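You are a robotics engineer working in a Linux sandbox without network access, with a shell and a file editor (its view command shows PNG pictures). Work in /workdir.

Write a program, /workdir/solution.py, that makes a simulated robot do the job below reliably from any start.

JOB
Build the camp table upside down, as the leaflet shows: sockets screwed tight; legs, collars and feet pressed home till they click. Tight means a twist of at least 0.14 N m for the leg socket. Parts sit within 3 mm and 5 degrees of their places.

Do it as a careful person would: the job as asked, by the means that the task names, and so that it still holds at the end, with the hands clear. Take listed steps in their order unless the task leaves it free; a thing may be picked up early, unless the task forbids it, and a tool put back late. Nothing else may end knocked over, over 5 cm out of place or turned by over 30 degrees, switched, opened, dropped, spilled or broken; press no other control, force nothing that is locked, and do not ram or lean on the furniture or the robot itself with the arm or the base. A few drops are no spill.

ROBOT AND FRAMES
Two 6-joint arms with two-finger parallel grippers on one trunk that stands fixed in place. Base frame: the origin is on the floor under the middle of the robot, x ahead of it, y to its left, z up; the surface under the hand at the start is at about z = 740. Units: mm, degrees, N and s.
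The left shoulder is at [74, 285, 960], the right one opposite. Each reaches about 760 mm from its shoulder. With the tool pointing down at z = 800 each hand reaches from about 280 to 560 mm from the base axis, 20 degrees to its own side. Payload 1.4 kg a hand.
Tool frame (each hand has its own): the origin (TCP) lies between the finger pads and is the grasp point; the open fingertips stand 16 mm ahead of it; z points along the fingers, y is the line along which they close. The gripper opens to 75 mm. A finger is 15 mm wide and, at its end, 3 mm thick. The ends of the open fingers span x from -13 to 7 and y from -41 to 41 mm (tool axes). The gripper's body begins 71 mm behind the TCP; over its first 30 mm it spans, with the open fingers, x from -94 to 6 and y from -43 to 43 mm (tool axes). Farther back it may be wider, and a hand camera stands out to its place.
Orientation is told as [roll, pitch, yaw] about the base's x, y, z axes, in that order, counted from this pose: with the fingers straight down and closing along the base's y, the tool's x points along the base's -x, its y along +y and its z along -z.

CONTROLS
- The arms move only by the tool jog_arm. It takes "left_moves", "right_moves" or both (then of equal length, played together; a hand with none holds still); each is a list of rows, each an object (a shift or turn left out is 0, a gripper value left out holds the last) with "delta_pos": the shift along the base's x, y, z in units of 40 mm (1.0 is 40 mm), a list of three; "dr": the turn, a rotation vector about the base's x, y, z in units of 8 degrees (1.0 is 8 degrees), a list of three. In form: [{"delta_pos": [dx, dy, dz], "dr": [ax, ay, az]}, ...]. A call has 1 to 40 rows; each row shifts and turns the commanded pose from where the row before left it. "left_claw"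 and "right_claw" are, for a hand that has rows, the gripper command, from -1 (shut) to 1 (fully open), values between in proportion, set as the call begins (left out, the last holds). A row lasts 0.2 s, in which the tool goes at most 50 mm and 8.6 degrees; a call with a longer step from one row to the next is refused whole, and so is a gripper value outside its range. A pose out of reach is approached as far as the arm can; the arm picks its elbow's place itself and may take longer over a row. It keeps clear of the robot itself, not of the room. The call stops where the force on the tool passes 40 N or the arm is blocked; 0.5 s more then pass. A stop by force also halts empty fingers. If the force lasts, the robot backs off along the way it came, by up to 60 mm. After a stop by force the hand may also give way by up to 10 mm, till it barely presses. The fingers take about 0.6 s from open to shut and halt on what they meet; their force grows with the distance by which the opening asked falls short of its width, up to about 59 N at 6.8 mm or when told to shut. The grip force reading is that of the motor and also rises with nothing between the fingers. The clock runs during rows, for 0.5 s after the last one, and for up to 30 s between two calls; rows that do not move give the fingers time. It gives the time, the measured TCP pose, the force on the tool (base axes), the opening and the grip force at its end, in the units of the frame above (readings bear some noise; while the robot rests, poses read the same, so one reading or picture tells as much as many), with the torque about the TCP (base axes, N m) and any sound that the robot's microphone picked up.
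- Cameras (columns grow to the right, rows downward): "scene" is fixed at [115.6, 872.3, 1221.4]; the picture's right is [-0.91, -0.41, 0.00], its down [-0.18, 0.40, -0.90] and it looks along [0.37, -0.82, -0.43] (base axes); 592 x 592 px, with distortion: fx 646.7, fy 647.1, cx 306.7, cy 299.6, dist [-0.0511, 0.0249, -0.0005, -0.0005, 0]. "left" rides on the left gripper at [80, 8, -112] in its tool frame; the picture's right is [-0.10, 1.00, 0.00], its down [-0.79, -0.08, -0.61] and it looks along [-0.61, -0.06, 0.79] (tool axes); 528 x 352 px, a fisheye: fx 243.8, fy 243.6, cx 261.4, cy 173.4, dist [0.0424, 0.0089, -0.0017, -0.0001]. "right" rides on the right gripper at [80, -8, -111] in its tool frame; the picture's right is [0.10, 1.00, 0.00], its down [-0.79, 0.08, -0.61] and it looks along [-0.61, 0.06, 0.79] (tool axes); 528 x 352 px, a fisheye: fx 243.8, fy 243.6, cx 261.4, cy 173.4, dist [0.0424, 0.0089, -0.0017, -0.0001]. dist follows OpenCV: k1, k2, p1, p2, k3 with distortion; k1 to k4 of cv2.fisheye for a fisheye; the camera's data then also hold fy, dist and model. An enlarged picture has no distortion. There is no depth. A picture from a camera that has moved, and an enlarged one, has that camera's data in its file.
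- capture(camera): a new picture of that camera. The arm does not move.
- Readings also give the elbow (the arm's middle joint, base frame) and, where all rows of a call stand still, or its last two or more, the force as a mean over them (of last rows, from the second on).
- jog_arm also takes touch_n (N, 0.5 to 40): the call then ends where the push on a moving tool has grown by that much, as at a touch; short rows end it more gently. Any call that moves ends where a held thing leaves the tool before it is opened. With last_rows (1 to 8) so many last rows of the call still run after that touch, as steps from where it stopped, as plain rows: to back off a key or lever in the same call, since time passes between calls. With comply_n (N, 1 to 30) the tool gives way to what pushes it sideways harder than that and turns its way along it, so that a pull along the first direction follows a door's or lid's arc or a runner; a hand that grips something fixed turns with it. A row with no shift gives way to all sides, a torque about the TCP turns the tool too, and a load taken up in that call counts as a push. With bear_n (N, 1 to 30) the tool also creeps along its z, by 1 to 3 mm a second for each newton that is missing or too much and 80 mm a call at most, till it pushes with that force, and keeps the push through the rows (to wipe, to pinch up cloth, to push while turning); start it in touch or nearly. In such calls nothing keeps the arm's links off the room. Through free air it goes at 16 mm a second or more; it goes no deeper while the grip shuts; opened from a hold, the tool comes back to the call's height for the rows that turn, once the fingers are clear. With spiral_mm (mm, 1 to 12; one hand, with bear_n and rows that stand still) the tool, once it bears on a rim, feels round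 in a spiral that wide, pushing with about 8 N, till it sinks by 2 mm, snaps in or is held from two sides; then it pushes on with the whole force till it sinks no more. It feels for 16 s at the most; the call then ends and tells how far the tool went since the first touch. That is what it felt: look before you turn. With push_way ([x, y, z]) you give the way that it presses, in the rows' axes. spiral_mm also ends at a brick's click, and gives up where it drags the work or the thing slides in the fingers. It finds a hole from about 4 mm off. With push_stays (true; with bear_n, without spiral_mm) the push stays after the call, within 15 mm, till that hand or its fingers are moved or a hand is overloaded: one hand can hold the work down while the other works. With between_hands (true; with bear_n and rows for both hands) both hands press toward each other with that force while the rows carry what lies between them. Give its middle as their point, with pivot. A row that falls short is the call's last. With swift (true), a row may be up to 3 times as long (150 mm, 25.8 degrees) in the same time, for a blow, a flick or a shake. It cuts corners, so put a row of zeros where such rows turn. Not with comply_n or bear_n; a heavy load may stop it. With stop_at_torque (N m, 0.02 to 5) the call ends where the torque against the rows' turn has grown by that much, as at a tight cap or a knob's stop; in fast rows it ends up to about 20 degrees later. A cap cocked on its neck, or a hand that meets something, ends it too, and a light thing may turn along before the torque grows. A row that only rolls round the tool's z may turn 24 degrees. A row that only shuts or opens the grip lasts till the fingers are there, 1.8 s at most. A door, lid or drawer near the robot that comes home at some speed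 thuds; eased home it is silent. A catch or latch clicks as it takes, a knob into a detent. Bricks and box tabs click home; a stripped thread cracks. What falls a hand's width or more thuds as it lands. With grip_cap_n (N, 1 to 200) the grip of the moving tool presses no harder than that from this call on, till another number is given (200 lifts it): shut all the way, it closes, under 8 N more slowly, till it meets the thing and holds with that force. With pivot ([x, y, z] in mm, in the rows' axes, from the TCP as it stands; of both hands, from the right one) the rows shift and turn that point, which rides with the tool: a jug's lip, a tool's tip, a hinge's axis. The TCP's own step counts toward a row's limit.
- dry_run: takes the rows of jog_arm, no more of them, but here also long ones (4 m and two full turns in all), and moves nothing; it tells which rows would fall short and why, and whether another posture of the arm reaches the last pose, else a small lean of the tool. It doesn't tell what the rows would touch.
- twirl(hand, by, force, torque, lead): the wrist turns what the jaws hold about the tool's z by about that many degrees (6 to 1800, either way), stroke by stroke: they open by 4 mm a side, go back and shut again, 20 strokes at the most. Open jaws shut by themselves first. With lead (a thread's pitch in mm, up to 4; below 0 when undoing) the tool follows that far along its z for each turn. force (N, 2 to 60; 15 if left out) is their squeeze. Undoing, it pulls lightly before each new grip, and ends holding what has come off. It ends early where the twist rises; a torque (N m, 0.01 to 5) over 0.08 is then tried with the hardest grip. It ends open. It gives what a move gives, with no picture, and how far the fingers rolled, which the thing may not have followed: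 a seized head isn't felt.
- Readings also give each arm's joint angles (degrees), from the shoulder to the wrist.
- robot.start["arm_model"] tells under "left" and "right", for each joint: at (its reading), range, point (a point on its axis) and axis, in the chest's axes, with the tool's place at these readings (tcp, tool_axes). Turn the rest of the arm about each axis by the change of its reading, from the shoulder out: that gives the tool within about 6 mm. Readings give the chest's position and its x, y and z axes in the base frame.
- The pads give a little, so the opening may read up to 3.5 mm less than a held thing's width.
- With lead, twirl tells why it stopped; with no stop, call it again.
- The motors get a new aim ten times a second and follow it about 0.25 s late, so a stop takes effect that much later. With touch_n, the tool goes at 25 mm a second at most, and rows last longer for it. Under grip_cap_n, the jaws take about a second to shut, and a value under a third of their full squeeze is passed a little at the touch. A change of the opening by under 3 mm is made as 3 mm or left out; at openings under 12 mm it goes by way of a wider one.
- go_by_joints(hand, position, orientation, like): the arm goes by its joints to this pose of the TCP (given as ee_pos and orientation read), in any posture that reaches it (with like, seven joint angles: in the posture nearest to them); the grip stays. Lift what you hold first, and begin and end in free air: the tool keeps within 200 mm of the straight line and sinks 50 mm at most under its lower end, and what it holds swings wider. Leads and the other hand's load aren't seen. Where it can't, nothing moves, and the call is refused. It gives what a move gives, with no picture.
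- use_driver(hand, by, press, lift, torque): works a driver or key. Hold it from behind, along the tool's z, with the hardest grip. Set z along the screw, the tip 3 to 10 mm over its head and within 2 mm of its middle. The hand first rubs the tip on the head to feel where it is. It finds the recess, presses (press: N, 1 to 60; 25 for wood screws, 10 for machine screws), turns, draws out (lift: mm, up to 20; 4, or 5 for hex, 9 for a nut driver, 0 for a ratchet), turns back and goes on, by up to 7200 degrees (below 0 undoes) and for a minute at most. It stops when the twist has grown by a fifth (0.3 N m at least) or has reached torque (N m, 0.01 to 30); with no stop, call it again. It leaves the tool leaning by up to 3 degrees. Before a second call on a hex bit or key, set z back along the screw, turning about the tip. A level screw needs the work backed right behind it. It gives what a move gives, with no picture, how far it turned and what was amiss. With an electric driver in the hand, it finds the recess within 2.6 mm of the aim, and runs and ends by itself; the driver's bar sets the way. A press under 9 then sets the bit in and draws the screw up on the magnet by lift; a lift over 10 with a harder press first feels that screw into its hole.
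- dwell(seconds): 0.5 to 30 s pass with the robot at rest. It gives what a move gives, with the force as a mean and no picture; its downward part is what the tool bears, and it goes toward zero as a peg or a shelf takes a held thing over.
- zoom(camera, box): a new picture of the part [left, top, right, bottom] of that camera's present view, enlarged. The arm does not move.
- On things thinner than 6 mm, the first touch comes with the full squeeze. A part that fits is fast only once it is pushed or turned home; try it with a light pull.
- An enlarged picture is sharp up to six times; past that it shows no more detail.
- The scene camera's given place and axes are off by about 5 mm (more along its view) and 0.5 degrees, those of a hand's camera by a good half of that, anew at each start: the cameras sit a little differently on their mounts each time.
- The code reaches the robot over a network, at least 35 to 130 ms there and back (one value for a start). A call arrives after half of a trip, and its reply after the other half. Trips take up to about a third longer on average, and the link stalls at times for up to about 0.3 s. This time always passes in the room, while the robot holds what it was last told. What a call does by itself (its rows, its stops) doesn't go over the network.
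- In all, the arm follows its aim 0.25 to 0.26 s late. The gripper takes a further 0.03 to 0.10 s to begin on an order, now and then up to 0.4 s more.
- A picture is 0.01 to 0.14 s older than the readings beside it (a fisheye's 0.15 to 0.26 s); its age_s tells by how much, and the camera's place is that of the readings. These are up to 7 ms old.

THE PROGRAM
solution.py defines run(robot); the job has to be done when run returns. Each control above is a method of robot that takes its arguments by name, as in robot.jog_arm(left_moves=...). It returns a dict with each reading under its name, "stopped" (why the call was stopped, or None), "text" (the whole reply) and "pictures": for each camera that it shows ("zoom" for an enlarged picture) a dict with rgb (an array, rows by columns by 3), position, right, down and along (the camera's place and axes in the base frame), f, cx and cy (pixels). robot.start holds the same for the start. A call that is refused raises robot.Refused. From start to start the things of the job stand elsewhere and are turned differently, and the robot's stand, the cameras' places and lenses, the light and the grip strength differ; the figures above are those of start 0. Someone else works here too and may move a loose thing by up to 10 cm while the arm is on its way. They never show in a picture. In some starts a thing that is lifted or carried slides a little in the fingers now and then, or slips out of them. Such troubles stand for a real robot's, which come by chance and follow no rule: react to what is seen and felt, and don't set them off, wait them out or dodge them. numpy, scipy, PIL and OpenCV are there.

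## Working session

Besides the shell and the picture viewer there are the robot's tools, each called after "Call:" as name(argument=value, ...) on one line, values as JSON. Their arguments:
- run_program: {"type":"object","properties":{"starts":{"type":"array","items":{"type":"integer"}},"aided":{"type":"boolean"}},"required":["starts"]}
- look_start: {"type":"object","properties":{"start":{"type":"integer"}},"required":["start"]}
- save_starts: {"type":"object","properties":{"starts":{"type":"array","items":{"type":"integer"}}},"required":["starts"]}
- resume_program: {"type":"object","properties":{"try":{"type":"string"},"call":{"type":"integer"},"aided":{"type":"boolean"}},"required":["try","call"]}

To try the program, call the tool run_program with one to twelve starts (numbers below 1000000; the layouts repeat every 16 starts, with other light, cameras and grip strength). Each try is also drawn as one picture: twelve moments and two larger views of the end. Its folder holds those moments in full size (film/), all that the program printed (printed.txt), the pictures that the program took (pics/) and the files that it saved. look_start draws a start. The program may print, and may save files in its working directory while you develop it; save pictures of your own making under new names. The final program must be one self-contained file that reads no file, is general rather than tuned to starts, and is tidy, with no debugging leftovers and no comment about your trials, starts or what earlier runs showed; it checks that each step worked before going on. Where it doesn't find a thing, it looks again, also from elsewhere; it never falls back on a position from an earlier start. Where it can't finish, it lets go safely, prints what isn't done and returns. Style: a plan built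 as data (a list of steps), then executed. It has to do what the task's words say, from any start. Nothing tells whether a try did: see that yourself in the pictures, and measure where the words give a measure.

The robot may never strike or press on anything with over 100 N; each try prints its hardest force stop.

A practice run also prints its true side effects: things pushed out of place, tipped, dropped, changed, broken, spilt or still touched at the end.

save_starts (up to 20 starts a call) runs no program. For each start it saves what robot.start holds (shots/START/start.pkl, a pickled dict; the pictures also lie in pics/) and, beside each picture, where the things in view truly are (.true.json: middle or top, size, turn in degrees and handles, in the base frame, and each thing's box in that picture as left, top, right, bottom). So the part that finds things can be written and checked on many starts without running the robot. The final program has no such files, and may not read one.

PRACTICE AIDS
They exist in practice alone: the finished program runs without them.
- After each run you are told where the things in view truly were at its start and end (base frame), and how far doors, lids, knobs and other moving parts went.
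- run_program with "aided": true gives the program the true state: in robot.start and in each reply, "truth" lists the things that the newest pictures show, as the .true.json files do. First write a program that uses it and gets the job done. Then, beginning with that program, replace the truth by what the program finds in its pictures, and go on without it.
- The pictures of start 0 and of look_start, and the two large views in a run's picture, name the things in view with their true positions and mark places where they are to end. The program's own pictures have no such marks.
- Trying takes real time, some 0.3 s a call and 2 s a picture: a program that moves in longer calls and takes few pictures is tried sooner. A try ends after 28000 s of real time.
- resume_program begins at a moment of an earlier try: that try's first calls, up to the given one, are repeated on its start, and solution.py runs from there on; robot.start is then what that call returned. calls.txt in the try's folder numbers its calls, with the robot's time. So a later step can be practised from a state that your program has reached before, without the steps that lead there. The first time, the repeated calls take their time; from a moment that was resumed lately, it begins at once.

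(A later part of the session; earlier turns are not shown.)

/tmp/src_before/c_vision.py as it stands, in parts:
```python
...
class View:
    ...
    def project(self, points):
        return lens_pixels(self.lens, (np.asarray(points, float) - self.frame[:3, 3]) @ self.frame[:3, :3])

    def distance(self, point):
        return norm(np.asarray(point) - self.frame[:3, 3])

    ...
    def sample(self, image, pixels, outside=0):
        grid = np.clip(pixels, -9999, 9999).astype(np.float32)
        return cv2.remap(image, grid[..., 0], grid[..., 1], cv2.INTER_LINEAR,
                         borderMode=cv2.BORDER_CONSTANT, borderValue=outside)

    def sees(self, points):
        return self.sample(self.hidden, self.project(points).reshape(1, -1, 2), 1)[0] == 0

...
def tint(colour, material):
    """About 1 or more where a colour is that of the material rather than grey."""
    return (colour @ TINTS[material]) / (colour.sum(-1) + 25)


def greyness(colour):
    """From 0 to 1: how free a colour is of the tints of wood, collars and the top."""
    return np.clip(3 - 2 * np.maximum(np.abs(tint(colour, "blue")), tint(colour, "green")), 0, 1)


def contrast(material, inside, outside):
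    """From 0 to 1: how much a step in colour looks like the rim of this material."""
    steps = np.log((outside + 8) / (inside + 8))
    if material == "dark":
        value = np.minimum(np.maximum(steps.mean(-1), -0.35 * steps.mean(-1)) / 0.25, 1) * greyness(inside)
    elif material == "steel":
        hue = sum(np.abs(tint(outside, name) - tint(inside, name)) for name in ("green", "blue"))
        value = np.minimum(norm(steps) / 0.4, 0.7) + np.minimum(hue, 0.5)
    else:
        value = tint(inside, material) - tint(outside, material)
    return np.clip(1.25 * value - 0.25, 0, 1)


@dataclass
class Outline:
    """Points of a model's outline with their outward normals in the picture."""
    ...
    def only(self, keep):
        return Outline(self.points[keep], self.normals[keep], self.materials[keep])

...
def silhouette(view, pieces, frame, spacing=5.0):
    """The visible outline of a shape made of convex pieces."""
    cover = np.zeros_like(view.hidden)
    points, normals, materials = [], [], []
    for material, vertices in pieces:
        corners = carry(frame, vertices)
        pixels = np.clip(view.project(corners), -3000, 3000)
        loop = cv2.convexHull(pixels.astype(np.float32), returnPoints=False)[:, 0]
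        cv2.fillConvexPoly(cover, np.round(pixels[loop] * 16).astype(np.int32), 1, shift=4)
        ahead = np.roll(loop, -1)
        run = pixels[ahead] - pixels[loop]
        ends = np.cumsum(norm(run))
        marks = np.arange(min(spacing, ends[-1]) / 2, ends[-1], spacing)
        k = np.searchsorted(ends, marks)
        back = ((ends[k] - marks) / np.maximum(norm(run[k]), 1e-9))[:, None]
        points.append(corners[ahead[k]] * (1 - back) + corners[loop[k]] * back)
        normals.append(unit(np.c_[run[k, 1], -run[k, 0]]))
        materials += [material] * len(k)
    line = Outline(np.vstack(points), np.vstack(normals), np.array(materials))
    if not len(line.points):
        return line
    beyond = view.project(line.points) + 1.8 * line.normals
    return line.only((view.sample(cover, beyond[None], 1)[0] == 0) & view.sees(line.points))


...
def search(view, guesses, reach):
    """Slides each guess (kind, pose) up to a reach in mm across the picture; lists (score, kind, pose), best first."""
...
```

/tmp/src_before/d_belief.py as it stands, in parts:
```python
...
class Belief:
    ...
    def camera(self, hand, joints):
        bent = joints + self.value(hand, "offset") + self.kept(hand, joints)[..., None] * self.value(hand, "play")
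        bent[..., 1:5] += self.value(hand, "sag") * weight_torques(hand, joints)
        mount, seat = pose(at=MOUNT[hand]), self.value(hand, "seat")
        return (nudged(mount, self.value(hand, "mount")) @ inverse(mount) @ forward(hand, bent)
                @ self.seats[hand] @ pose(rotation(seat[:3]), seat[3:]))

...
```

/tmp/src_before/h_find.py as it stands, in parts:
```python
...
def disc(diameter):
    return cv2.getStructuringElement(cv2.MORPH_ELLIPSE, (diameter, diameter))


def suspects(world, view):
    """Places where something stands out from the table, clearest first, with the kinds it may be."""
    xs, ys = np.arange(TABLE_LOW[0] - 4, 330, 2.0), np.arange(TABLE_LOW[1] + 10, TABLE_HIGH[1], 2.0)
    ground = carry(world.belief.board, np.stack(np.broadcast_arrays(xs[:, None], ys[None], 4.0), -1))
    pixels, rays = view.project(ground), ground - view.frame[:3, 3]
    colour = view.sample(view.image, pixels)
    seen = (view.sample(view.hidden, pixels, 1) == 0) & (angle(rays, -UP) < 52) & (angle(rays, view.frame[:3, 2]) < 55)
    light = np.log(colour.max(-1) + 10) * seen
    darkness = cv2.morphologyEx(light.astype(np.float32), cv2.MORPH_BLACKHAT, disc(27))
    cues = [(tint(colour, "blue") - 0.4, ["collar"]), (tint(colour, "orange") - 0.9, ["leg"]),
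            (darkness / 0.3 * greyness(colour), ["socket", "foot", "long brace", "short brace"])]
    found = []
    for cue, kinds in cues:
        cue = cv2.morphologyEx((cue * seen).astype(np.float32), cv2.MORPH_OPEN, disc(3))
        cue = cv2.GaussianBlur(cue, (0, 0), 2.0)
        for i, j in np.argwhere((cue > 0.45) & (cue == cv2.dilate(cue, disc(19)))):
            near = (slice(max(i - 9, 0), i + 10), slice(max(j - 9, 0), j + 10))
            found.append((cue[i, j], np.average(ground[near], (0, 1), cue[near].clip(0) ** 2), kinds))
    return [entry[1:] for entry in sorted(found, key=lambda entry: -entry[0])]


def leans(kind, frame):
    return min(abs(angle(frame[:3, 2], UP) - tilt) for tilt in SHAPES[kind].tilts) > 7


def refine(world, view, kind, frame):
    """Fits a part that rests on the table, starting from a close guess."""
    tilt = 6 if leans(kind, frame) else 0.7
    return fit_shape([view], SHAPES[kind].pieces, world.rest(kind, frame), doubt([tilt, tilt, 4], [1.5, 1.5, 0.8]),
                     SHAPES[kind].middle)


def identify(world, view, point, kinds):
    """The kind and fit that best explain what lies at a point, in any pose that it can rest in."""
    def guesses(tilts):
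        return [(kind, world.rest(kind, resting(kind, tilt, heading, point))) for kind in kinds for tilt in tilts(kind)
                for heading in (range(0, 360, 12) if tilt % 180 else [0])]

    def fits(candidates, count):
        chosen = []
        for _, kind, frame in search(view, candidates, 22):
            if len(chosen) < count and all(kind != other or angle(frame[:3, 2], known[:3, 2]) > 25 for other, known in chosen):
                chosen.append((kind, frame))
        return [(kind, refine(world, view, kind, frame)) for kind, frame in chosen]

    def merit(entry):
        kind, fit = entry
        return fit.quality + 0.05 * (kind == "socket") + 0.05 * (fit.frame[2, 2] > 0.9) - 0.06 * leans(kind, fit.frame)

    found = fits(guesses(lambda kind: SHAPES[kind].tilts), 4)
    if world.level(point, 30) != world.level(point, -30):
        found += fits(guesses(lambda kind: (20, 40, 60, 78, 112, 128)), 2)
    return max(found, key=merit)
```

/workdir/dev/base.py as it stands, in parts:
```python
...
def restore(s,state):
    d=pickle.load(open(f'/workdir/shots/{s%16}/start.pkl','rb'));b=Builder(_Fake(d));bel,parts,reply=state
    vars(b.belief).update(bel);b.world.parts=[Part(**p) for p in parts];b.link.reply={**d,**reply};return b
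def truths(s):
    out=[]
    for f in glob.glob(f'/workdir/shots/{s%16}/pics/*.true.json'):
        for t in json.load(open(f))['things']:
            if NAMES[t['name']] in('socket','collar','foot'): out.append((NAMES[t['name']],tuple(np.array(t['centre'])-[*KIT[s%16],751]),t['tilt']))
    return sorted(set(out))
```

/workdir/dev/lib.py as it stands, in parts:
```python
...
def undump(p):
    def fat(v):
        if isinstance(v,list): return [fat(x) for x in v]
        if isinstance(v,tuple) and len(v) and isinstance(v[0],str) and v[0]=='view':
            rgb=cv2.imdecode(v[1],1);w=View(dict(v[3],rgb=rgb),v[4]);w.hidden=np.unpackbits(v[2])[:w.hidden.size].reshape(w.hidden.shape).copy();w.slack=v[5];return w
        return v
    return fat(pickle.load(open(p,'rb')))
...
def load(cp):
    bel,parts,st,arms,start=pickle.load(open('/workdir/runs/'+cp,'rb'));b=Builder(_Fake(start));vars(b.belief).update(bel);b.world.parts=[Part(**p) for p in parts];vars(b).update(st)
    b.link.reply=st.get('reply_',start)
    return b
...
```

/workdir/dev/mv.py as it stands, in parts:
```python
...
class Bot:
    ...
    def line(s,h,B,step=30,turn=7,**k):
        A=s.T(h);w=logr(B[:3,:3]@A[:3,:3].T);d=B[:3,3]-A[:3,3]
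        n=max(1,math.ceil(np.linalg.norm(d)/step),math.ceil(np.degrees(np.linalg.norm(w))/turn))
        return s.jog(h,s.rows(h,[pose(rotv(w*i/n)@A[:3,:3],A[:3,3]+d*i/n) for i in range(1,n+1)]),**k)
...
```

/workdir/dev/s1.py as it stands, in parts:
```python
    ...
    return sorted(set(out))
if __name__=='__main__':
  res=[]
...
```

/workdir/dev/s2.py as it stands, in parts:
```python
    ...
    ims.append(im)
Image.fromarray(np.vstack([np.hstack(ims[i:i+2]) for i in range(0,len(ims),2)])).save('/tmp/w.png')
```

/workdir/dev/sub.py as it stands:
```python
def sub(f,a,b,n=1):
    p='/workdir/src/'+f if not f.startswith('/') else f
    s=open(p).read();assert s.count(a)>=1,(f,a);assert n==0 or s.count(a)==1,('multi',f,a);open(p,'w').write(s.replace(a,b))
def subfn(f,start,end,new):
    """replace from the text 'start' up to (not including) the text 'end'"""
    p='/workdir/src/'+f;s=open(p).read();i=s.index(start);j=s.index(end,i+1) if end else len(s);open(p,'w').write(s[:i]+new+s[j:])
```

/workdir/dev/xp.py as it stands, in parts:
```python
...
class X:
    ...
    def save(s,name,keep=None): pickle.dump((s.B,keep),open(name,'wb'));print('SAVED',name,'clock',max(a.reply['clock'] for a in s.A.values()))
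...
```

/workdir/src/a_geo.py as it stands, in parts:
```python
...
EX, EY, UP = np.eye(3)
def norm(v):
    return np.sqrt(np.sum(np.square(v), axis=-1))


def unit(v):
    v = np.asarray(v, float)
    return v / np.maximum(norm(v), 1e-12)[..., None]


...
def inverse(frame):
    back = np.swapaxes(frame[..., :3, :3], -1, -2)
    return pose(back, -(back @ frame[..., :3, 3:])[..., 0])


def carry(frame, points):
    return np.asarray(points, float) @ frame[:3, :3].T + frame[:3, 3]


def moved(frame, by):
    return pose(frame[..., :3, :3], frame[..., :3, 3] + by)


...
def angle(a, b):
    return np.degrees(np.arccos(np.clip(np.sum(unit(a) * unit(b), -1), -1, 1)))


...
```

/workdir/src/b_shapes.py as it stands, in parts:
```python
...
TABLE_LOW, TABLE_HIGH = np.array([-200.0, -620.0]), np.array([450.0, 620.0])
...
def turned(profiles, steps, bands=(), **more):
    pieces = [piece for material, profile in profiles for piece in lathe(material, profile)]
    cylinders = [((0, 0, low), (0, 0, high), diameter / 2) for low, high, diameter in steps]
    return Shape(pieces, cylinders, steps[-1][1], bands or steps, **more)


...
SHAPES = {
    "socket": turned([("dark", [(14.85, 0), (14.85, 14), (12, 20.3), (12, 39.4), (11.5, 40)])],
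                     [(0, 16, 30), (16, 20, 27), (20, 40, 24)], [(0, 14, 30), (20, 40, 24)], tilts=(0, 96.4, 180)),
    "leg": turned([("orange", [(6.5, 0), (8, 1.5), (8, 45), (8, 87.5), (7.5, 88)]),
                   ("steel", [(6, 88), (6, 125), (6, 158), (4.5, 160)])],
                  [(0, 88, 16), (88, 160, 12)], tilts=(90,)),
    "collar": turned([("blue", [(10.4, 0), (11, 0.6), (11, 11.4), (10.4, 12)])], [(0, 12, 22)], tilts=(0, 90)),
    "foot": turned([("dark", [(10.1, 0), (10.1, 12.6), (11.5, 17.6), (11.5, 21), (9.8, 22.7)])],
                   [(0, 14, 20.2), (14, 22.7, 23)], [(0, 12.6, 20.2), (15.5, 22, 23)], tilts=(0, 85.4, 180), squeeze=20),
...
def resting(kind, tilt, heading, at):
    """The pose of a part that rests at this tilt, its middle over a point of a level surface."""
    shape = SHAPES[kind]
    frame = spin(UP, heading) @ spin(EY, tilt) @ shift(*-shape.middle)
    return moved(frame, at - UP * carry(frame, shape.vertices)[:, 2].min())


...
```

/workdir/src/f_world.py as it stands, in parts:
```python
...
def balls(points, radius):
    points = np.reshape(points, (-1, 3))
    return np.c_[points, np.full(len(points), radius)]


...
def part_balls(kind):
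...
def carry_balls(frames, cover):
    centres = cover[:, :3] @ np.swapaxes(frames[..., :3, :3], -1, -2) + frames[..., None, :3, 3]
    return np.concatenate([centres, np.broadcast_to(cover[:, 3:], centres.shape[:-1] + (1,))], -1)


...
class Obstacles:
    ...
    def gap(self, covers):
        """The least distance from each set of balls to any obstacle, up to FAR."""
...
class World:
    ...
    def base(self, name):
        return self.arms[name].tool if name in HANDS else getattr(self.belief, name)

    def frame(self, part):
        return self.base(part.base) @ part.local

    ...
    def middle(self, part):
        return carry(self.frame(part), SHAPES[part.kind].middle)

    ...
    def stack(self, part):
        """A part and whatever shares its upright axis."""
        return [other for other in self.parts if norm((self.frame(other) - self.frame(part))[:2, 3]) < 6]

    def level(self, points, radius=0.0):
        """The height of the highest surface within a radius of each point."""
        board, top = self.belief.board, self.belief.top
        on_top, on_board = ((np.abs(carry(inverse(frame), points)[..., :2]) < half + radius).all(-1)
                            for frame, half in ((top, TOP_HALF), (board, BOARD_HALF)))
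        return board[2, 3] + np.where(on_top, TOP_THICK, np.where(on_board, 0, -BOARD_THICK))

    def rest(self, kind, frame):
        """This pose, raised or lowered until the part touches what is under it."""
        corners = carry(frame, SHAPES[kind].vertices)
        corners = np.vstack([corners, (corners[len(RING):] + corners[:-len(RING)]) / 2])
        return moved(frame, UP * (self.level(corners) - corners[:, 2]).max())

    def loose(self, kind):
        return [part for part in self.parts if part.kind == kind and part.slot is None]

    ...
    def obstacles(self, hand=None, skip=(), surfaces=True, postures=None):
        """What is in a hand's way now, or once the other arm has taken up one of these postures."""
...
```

```bash
cd /workdir; cat > dev/s3.py <<'E'
exec(open('/workdir/dev/base.py').read())
R=pickle.load(open('/tmp/a.pkl','rb'))+pickle.load(open('/tmp/b.pkl','rb'))
def region(view,kind,frame):
    cover=np.zeros_like(view.hidden)
    for _,v in SHAPES[kind].pieces: cv2.fillConvexPoly(cover,cv2.convexHull(np.round(view.project(carry(frame,v))).astype(np.int32)),1)
    c=carry(frame,SHAPES[kind].middle);sc=norm(view.project(c+view.frame[:3,0])-view.project(c))
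    d=cv2.distanceTransform(1-cover,cv2.DIST_L2,3)/sc
    ins=(cover>0);out=(d>1.5)&(d<4.5);vis=view.hidden==0
    m=np.clip(tint(view.image,'blue')-1.0,0,1) if kind=='collar' else greyness(view.image)
    L=np.log(view.image.mean(-1)+8)
    f=lambda a,k:a[k&vis].mean() if (k&vis).sum()>5 else np.nan
    return f(m,ins),f(m,out),(ins&vis).sum()/max(ins.sum(),1),f(L,out)-f(L,ins),sc
for r in R:
    view=undump(r['f'])[0];r['reg']=region(view,r['kind'],r['fit'].frame);r['q']=r['fit'].quality;r['tilt']=angle(r['fit'].frame[:3,2],UP);r['n']=len(r['fit'].matched)
    r['va']=angle(carry(r['fit'].frame,SHAPES[r['kind']].middle)-view.frame[:3,3],-UP)
pickle.dump(R,open('/tmp/R.pkl','wb'))
E
python dev/s3.py; cat > dev/s4.py <<'E'
exec(open('/workdir/dev/base.py').read())
R=pickle.load(open('/tmp/R.pkl','rb'))
print(len(R),np.mean([r['t'] for r in R]))
for s in map(int,sys.argv[1:]):
    T=truths(s);print('== start',s)
    rs=sorted([r for r in R if r['s']==s and r['q']>0.42],key=lambda r:-r['q']);groups=[]
    for r in rs:
        g=next((g for g in groups if norm(g[0]['c']-r['c'])<18),None)
        (g.append(r) if g else groups.append([r]))
    for g in groups:
        t=[t for t in T if norm(np.array(t[1])-g[0]['c'])<18]
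        print(g[0]['c'].round().astype(int),t and f'{t[0][0][:4]}{t[0][2]:.0f}','|',' | '.join(f"{r['kind'][:1]}{r['tilt']:.0f} q{r['q']*100:.0f} i{r['reg'][0]*100:.0f} o{r['reg'][1]*100:.0f} v{r['reg'][2]*100:.0f}" for r in g[:5]))
    print('missed',[t for t in T if not any(norm(np.array(t[1])-g[0]['c'])<18 for g in groups)])
E
python dev/s4.py 16 21 28
```

```text
1054 1.1551672222492138
== start 16
[   5 -274    6] coll0 | c0 q100 i58 o0 v100 | c0 q82 i64 o0 v100
[  31 -213   12] foot0 | f0 q97 i100 o100 v100 | f1 q96 i100 o100 v100
[ -61 -215    6] coll0 | c0 q96 i55 o0 v100 | f180 q45 i51 o100 v100
[ -66 -279   14] sock96 | s96 q95 i100 o100 v100 | s96 q94 i100 o100 v100 | s97 q90 i100 o100 v100
[  81 -456    3] sock96 | s96 q94 i99 o73 v100 | s97 q82 i99 o76 v100 | s96 q77 i96 o66 v100 | s97 q73 i98 o84 v100
[ 136 -476    0] foot0 | f1 q93 i100 o71 v100 | f1 q68 i100 o68 v100 | f85 q56 i99 o61 v100
[-100 -430   11] [] | s71 q91 i100 o96 v100 | s72 q89 i100 o78 v100 | s69 q83 i100 o78 v100 | s73 q78 i99 o82 v75
[  50 -389   12] [] | f1 q87 i100 o100 v100 | f1 q81 i100 o100 v100
[129 389  16] [] | f136 q86 i100 o88 v85 | s96 q46 i100 o94 v70
[  78 -340   11] foot0 | f85 q86 i100 o100 v86 | f1 q61 i100 o100 v100
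[   8 -370    5] coll0 | c0 q81 i43 o0 v100 | c0 q63 i40 o0 v100
[-121  316   12] [] | f180 q72 i100 o100 v49
[126 333  12] [] | f0 q69 i100 o98 v100 | f85 q49 i100 o97 v27
[ 80 206  12] [] | f0 q67 i100 o100 v99
[ 195 -364    0] sock96 | f85 q67 i80 o59 v54 | s128 q64 i95 o72 v78
[-83 207  11] [] | f85 q65 i100 o100 v15 | f85 q51 i100 o100 v27
[-122  376   11] [] | f85 q62 i100 o100 v37
[ 114 -276   12] [] | f180 q61 i98 o99 v35
[ 114 -333   12] [] | f180 q58 i98 o98 v40
[ 199 -268    0] [] | f86 q51 i100 o92 v89
[-210   54    1] [] | f85 q50 i100 o99 v100
[-193 -311    3] [] | s96 q49 i99 o91 v31
[-219 -466    3] [] | s97 q48 i100 o100 v100
[-218 -599    3] [] | s96 q48 i100 o97 v100
[-208   85    0] [] | f0 q46 i99 o99 v100
[ -45 -386   11] [] | f180 q46 i63 o100 v100
[-210 -553    1] [] | f0 q45 i100 o93 v100
[-37 380  11] [] | f85 q45 i100 o100 v49
[ 30 203  14] [] | s96 q45 i100 o100 v100
[-211  -87    0] [] | f85 q44 i100 o89 v100
[ 79 384  15] [] | s96 q43 i100 o100 v52
[ 106 -391   15] [] | f36 q43 i100 o98 v40
[-26 323  11] [] | f85 q42 i100 o100 v47
missed []
== start 21
[-153   16   14] sock96 | s96 q98 i100 o100 v100
[ -16 -458    3] [] | s97 q96 i100 o95 v100 | s97 q94 i100 o98 v100 | s97 q91 i100 o91 v100 | s97 q72 i100 o91 v67
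[  49 -216   11] foot0 | f1 q93 i100 o100 v100 | f0 q80 i100 o100 v88 | s80 q51 i99 o93 v100
[-126  373   14] [] | f19 q92 i100 o100 v19
[ -45 -212    6] coll0 | c0 q90 i70 o0 v100 | c0 q80 i58 o0 v100
[-146  -54    6] coll0 | c0 q90 i61 o0 v100
[  41 -477    3] sock96 | s97 q89 i100 o87 v100 | s97 q86 i100 o85 v100 | s97 q85 i100 o91 v95 | s97 q80 i100 o84 v53
[ 195 -319    3] sock95 | s96 q88 i99 o86 v61 | s96 q83 i99 o85 v64 | s96 q82 i99 o86 v63
[  78 -324    6] coll0 | c0 q84 i74 o0 v100 | c90 q75 i67 o0 v50
[ -24 -343   12] foot0 | f1 q81 i100 o100 v100 | f0 q60 i100 o100 v100
[ 83 209  11] [] | f0 q79 i100 o100 v78 | f86 q63 i100 o100 v67 | f180 q55 i100 o100 v10
[  63 -376   12] [] | f1 q78 i100 o100 v100 | f0 q62 i100 o100 v100
[   8 -385    5] [] | c0 q77 i68 o0 v100 | c0 q72 i57 o0 v100
[-121  316   12] [] | f180 q76 i100 o100 v46
[127 326  12] [] | f0 q68 i100 o100 v98 | f0 q61 i100 o100 v93 | f85 q44 i100 o100 v18
[-54 381  11] [] | f85 q65 i100 o100 v30 | f85 q43 i100 o100 v47
[ 84 271  12] [] | f180 q59 i100 o100 v10 | f180 q52 i100 o100 v17
[-219  198    3] [] | s97 q55 i100 o99 v100
[-82 267  11] [] | f85 q55 i100 o100 v8
[ -55 -407   11] foot0 | f180 q54 i100 o99 v100
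[-205 -598    0] [] | f86 q52 i100 o98 v100
[ 115 -333   11] [] | f180 q48 i100 o100 v10 | f85 q45 i100 o100 v41
[-92 645   0] [] | f85 q48 i100 o100 v100
[-213 -159    0] [] | f85 q48 i100 o98 v100
[-220  515    3] [] | s97 q47 i100 o100 v100
[ 114 -391   12] [] | f179 q47 i100 o100 v39 | f180 q45 i100 o100 v17
[ 114 -274   11] [] | f85 q46 i100 o100 v31
[ 33 381  11] [] | f85 q45 i100 o100 v43
[-210 -329    3] [] | s96 q43 i100 o99 v100
[-81 207  11] [] | f85 q43 i100 o100 v11
[-210  -41    0] [] | f86 q42 i100 o96 v100
[  95 -151   20] [] | s96 q42 i62 o77 v100
missed []
== start 28
[ -29 -464    5] [] | s96 q94 i100 o80 v100 | s96 q92 i100 o81 v100 | s96 q87 i100 o93 v100
[ -21 -276   14] sock96 | s96 q94 i100 o100 v100 | s96 q84 i100 o100 v100 | s96 q83 i100 o100 v100
[  51 -446    3] sock96 | s96 q91 i100 o86 v100 | s97 q87 i100 o87 v100 | s96 q85 i99 o79 v91 | s96 q82 i99 o72 v100 | s96 q80 i100 o80 v94
[-145 -151    6] coll0 | c0 q90 i57 o0 v100
[ -44 -384    5] [] | c0 q83 i63 o0 v100 | c0 q65 i55 o0 v100
[  31 -384   12] [] | f0 q82 i100 o100 v100 | f1 q76 i100 o100 v100
[ -59 -191    6] coll0 | c0 q80 i65 o0 v100 | f180 q44 i46 o100 v100
[128 388  15] [] | f128 q79 i100 o86 v100
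[-122  316   11] [] | f180 q78 i100 o100 v47
[ -12 -322    5] coll0 | c0 q76 i50 o0 v100 | c0 q73 i58 o0 v100
[  31 -327   12] foot0 | f1 q76 i100 o100 v100 | f1 q62 i100 o100 v100 | f180 q54 i100 o100 v100
[ 185 -290    3] sock96 | s96 q75 i98 o82 v96
[-123  376   11] [] | f85 q67 i100 o100 v37
[ 149 -315   10] [] | f85 q61 i78 o94 v19
[125 332  13] [] | f0 q60 i100 o91 v100
[  29 -200   12] foot0 | f0 q57 i100 o100 v100 | f1 q57 i100 o100 v99
[-169  -73    4] [] | f36 q57 i97 o100 v100
[-82 217  11] [] | f180 q53 i100 o100 v36
[-212   81    3] [] | s96 q52 i100 o100 v100
[-113 -412   10] [] | f85 q50 i100 o91 v64
[-71 265  14] [] | s96 q49 i100 o100 v25
[-214   38    0] [] | f85 q48 i100 o97 v100 | f85 q48 i100 o96 v100
[  75 -432    4] [] | f62 q48 i92 o95 v100
[-215  164    2] [] | s97 q47 i100 o99 v100 | s96 q44 i100 o99 v100
[-212 -114    0] [] | f85 q47 i100 o96 v100
[-212   58    3] [] | s96 q46 i100 o100 v100
[-211  191    0] [] | f85 q43 i100 o95 v100
missed [('foot', (np.float64(-176.0), np.float64(-55.0), np.float64(0.0)), 0)]
```

```bash
cd /workdir; cat > dev/s5.py <<'E'
exec(open('/workdir/dev/base.py').read())
from PIL import Image
def sheet(items,path,cols=5,size=208):
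    ims=[]
    for view,kind,frame,label in items:
        im=np.clip(view.rgb*(150/max(np.percentile(view.rgb,80),40)),0,255).astype(np.uint8)
        cs,_=cv2.findContours(view.hidden,cv2.RETR_LIST,cv2.CHAIN_APPROX_NONE);cv2.drawContours(im,cs,-1,(255,255,0),1)
        for u in view.project(silhouette(view,SHAPES[kind].pieces,frame,9).points): cv2.circle(im,(int(round(u[0])),int(round(u[1]))),1,(255,0,0),-1)
        c=carry(frame,SHAPES[kind].middle);u=view.project(c);r=(32+SHAPES[kind].rod+SHAPES[kind].long*60)*norm(view.project(c+view.frame[:3,0])-u)
        im=cv2.resize(cv2.getRectSubPix(im,(int(2*r),int(2*r)),(float(u[0]),float(u[1]))),(size,size),interpolation=cv2.INTER_AREA)
        cv2.putText(im,label,(2,12),0,0.42,(255,255,255),1);ims.append(im)
    ims+=[0*ims[0]]*(-len(ims)%cols)
    Image.fromarray(np.vstack([np.hstack(ims[i:i+cols]) for i in range(0,len(ims),cols)])).save(path)
if __name__=='__main__':
    R=pickle.load(open('/tmp/R.pkl','rb'));items=[]
    for r in R:
        t=[t for t in truths(r['s']) if norm(np.array(t[1])-r['c'])<14 and (t[0]=='collar')==(r['kinds'][0]=='collar')]
        if t and r['reg'][2]>0.8 and (r['q']<0.62 or r['kind']!=t[0][0] or abs(r['tilt']-t[0][2])>15):
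            items.append((undump(r['f'])[0],r['kind'],r['fit'].frame,f"{r['s']} {t[0][0][:1]}{t[0][2]:.0f} > {r['kind'][:1]}{r['tilt']:.0f} q{r['q']:.2f}"))
    print(len(items));sheet(items[:30],'/tmp/w.png')
E
python dev/s5.py
```

```text
42
```

View /tmp/w.png

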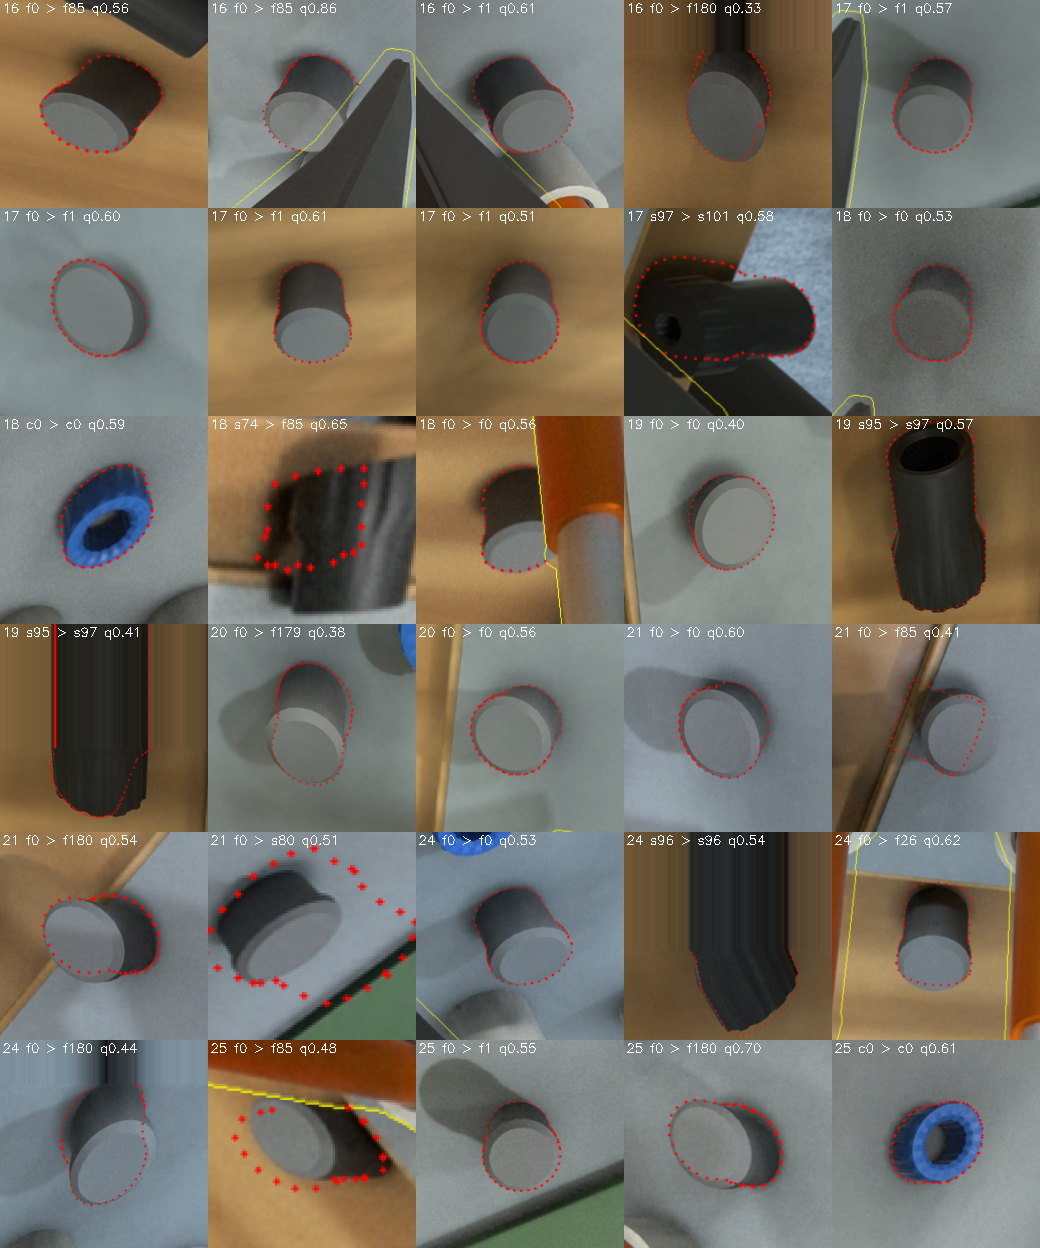

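```bash
cd /workdir; cat > /tmp/e2.py <<'E'
exec(open('/workdir/dev/sub.py').read())
sub('b_shapes.py','''turned([("dark", [(10.1, 0), (10.1, 12.6), (11.5, 17.6), (11.5, 21), (9.8, 22.7)])],''',
'''turned([("rubber", [(10.1, 0), (10.1, 12.6), (11.5, 17.6), (11.5, 21)]), ("cap", [(11.5, 21), (9.8, 22.7)])],''')
subfn('c_vision.py','    if material == "dark":\n        value = np.minimum(np.maximum','    else:\n        value = tint(inside, material)','''    hue = sum(np.abs(tint(outside, name) - tint(inside, name)) for name in ("green", "blue"))
    if material == "dark":
        value = np.minimum(np.maximum(steps.mean(-1), -0.35 * steps.mean(-1)) / 0.25, 1) * greyness(inside)
    elif material in ("rubber", "cap"):
        darker = steps.mean(-1)
        value = (np.maximum(darker, darker * (-1 if material == "cap" else -0.3)) / 0.15 + 2 * hue).clip(0, 1) * greyness(inside)
    elif material == "steel":
        value = np.minimum(norm(steps) / 0.4, 0.7) + np.minimum(hue, 0.5)
''')
sub('c_vision.py','''    """The visible outline of a shape made of convex pieces."""''','''    """The visible outline of a shape made of convex pieces, and the whole rim of a cap that faces the camera."""''')
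sub('c_vision.py','''    return line.only((view.sample(cover, beyond[None], 1)[0] == 0) & view.sees(line.points))''','''    facing = (line.materials == "cap") & (unit(view.frame[:3, 3] - line.points) @ frame[:3, 2] > 0.3)
    return line.only(((view.sample(cover, beyond[None], 1)[0] == 0) | facing) & view.sees(line.points))''')
E
python /tmp/e2.py; cat > dev/s6.py <<'E'
exec(open('/workdir/dev/base.py').read())
R=pickle.load(open('/tmp/R.pkl','rb'));TT={}
for s in sorted({r['s'] for r in R}):
    T=[(k,np.array(c),t) for k,c,t in truths(s)]
    for r in sorted([r for r in R if r['s']==s],key=lambda r:-r['q']):
        c=r['c']
        if r['q']>0.55 and r['reg'][2]>0.6 and c[1]<180 and not (abs(c[0]-115)<15 and -400<c[1]<-200) and c[0]>-205 and all(norm(c-t[1])>20 for t in T) and sum(t[0]==r['kind'] for t in T)<4: T.append((r['kind'],c,r['tilt']));print(s,r['kind'],c.round(),round(r['tilt']),round(r['q'],2))
    TT[s]=T;print(s,len(T))
pickle.dump(TT,open('/workdir/dev/TT.pkl','wb'))
E
python dev/s6.py | paste -sd' ' | fold -w 200
```

```text
16 socket [-100. -430.   11.] 71 0.91 16 foot [  50. -389.   12.] 1 0.87 16 11 17 socket [ -37. -452.    3.] 97 0.92 17 foot [  75. -328.   11.] 1 0.66 17 11 18 foot [  18. -391.   12.] 0 0.88 18 sock
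et [ 112. -466.    3.] 97 0.8 18 collar [ -43. -385.    5.] 0 0.77 18 12 19 socket [-175. -235.    3.] 96 0.9 19 collar [ -44. -385.    5.] 0 0.82 19 foot [   6. -340.   12.] 0 0.81 19 12 20 collar [ 
-44. -384.    5.] 0 0.86 20 foot [  31. -385.   12.] 1 0.81 20 11 21 socket [ -16. -458.    3.] 97 0.96 21 foot [  63. -376.   12.] 1 0.78 21 collar [   8. -385.    5.] 0 0.77 21 12 24 collar [ -45. -
386.    6.] 1 0.97 24 socket [ 130. -459.    4.] 96 0.78 24 foot [  72. -392.   12.] 1 0.69 24 12 25 socket [  -3. -265.   14.] 97 0.93 25 foot [  31. -385.   11.] 1 0.83 25 collar [ -46. -386.    6.]
 0 0.83 25 12 27 socket [-122. -220.   15.] 97 0.95 27 collar [ -43. -385.    5.] 0 0.86 27 foot [  66. -379.   11.] 1 0.81 27 12 28 socket [ -29. -464.    5.] 96 0.94 28 collar [ -44. -384.    5.] 0 
0.83 28 foot [  31. -384.   12.] 0 0.82 28 12 29 socket [-146. -280.   14.] 97 0.77 29 collar [  39. -335.    5.] 0 0.72 29 foot [  -4. -380.   12.] 1 0.72 29 12 30 socket [ 175. -424.    4.] 96 0.79 
30 foot [ -19. -387.   12.] 1 0.77 30 11
```

```bash
cd /workdir; cat > /tmp/e3.py <<'E'
exec(open('/workdir/dev/sub.py').read())
subfn('h_find.py','def suspects(','def leans(','''def suspects(world, view):
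    """Places where something unknown stands out from the table, clearest first, with the kinds it may be."""
    xs, ys = np.arange(TABLE_LOW[0] + 4, 330, 2.0), np.arange(TABLE_LOW[1] + 10, TABLE_HIGH[1], 2.0)
    ground = carry(world.belief.board, np.stack(np.broadcast_arrays(xs[:, None], ys[None], 4.0), -1))
    pixels, rays = view.project(ground), ground - view.frame[:3, 3]
    colour = view.sample(view.image, pixels)
    seen = (view.sample(view.hidden, pixels, 1) == 0) & (angle(rays, -UP) < 52) & (angle(rays, view.frame[:3, 2]) < 55)
    light = np.log(colour.max(-1) + 10) * seen
    darkness = cv2.morphologyEx(light.astype(np.float32), cv2.MORPH_BLACKHAT, disc(27)) / 0.3 * greyness(colour)
    on_wood = cv2.morphologyEx(np.where(seen, tint(colour, "blue"), 9).astype(np.float32), cv2.MORPH_TOPHAT, disc(19))
    cues = [(tint(colour, "blue") - 0.4, ["collar"]), (tint(colour, "orange") - 0.9, ["leg"]),
            (np.maximum(darkness, on_wood * greyness(colour)), ["socket", "foot"]), (darkness, ["long brace", "short brace"])]
    found = []
    for cue, kinds in cues:
        cue = cv2.morphologyEx((cue * seen).astype(np.float32), cv2.MORPH_OPEN, disc(3))
        cue = cv2.GaussianBlur(cue, (0, 0), 2.0)
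        for i, j in np.argwhere((cue > 0.4) & (cue == cv2.dilate(cue, disc(19)))):
            near = (slice(max(i - 9, 0), i + 10), slice(max(j - 9, 0), j + 10))
            found.append((cue[i, j], np.average(ground[near], (0, 1), cue[near].clip(0) ** 2), kinds))
    return [entry[1:] for entry in sorted(found, key=lambda entry: -entry[0])]


''')
subfn('h_find.py','def identify(',None,'''def lying_at(world, kind, point, tilts):
    """Poses in which a part may lie if its most striking place is at a point."""
    shape = SHAPES[kind]
    striking = np.array([shape.rod, 0, min(shape.middle[2], 44)])
    frames = [resting(kind, tilt, heading, point) for tilt in tilts
              for heading in (range(0, 360, 3 if shape.long else 12) if tilt % 180 or shape.rod else [0])]
    return [(kind, world.rest(kind, moved(frame, frame[:3, :3] @ (shape.middle - striking)))) for frame in frames]


def identify(world, view, point, kinds):
    """The kind and fit that best explain what lies at a point, in any pose that it can rest in."""
    def fits(candidates, count):
        chosen = []
        for _, kind, frame in search(view, candidates, 22):
            if len(chosen) < count and all(kind != other or angle(frame[:3, 2], known[:3, 2]) > 25 for other, known in chosen):
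                chosen.append((kind, frame))
        return [(kind, refine(world, view, kind, frame)) for kind, frame in chosen]

    def merit(entry):
        kind, fit = entry
        return fit.quality + 0.1 * (kind == "socket") + 0.05 * (fit.frame[2, 2] > 0.9) - 0.06 * leans(kind, fit.frame)

    found = fits([guess for kind in kinds for guess in lying_at(world, kind, point, SHAPES[kind].tilts)], 4)
    if world.level(point, 30) != world.level(point, -30) and not SHAPES[kinds[0]].long:
        found += fits([guess for kind in kinds for guess in lying_at(world, kind, point, (20, 40, 60, 78, 112, 128))], 2)
    return max(found, key=merit)


def shown(view, kind, frame):
    """The share of a part that a picture shows."""
    return view.sees(carry(frame, SHAPES[kind].vertices)).mean()
''')
sub('f_world.py','''    def loose(self, kind):''','''    def room(self, cover):
        """How far some balls are from the nearest known thing."""
        return self.obstacles(surfaces=False).gap(cover[None])[0]

    def loose(self, kind):''')
E
python /tmp/e3.py; cat > dev/s7.py <<'E'
exec(open('/workdir/dev/base.py').read())
R=pickle.load(open('/tmp/R.pkl','rb'));out=[]
for r in R[int(sys.argv[1])::2]:
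    if r['p'][0]<-196 or r['kinds'][0]=='leg': continue
    view,hand,state,point,kinds=undump(r['f']);b=restore(r['s'],state);W=b.world
    if W.room(balls(point,0))<5: continue
    kinds=kinds[:2]
    if kinds!=['collar'] and any(k=='collar' and norm((c-r['p'])[:2])<16 for k,c,t in pickle.load(open('/workdir/dev/TT.pkl','rb'))[r['s']]): continue
    if r['q']<0.25: continue
    kind,fit=identify(W,view,point,kinds)
    out.append(dict(r,kind=kind,fit=fit,q=fit.quality,tilt=angle(fit.frame[:3,2],UP),c=carry(inverse(b.belief.board)@fit.frame,SHAPES[kind].middle),shown=shown(view,kind,fit.frame),room=W.room(carry_balls(fit.frame,part_balls(kind))),dist=view.distance(point)))
pickle.dump(out,open(f'/tmp/o{sys.argv[1]}.pkl','wb'))
E
cat > dev/s8.py <<'E'
exec(open('/workdir/dev/s5.py').read().replace("if __name__=='__main__'","if 0"))
R=pickle.load(open('/tmp/o0.pkl','rb'))+pickle.load(open('/tmp/o1.pkl','rb'));TT=pickle.load(open('/workdir/dev/TT.pkl','rb'))
G={};items=[]
for r in R:
    if r['room']<-3: continue
    t=[t for t in TT[r['s']] if norm(t[1]-r['c'])<6 and t[0]==r['kind'] and abs(t[2]-r['tilt'])<15]
    ok=bool(t);G.setdefault((r['kind'],ok,r['shown']>0.85),[]).append(r['q'])
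    if (not ok and r['q']>0.6) or (ok and r['q']<0.55): items.append((undump(r['f'])[0],r['kind'],r['fit'].frame,f"{r['s']} {'OK' if ok else 'BAD'} {r['kind'][:1]}{r['tilt']:.0f} q{r['q']:.2f} v{r['shown']:.1f}"))
for k,v in sorted(G.items()): print(k,len(v),np.histogram(v,[0,.5,.55,.6,.65,.7,.75,.8,.9,1.01])[0])
print(len(items));sheet(items[:35],'/tmp/w.png',7,150)
E
time (python dev/s7.py 0 & python dev/s7.py 1; wait); python dev/s8.py
```

```text
Still running in the background as job /tmp/bash_jobs.1000/246c552c60cb (pid 6013).
```

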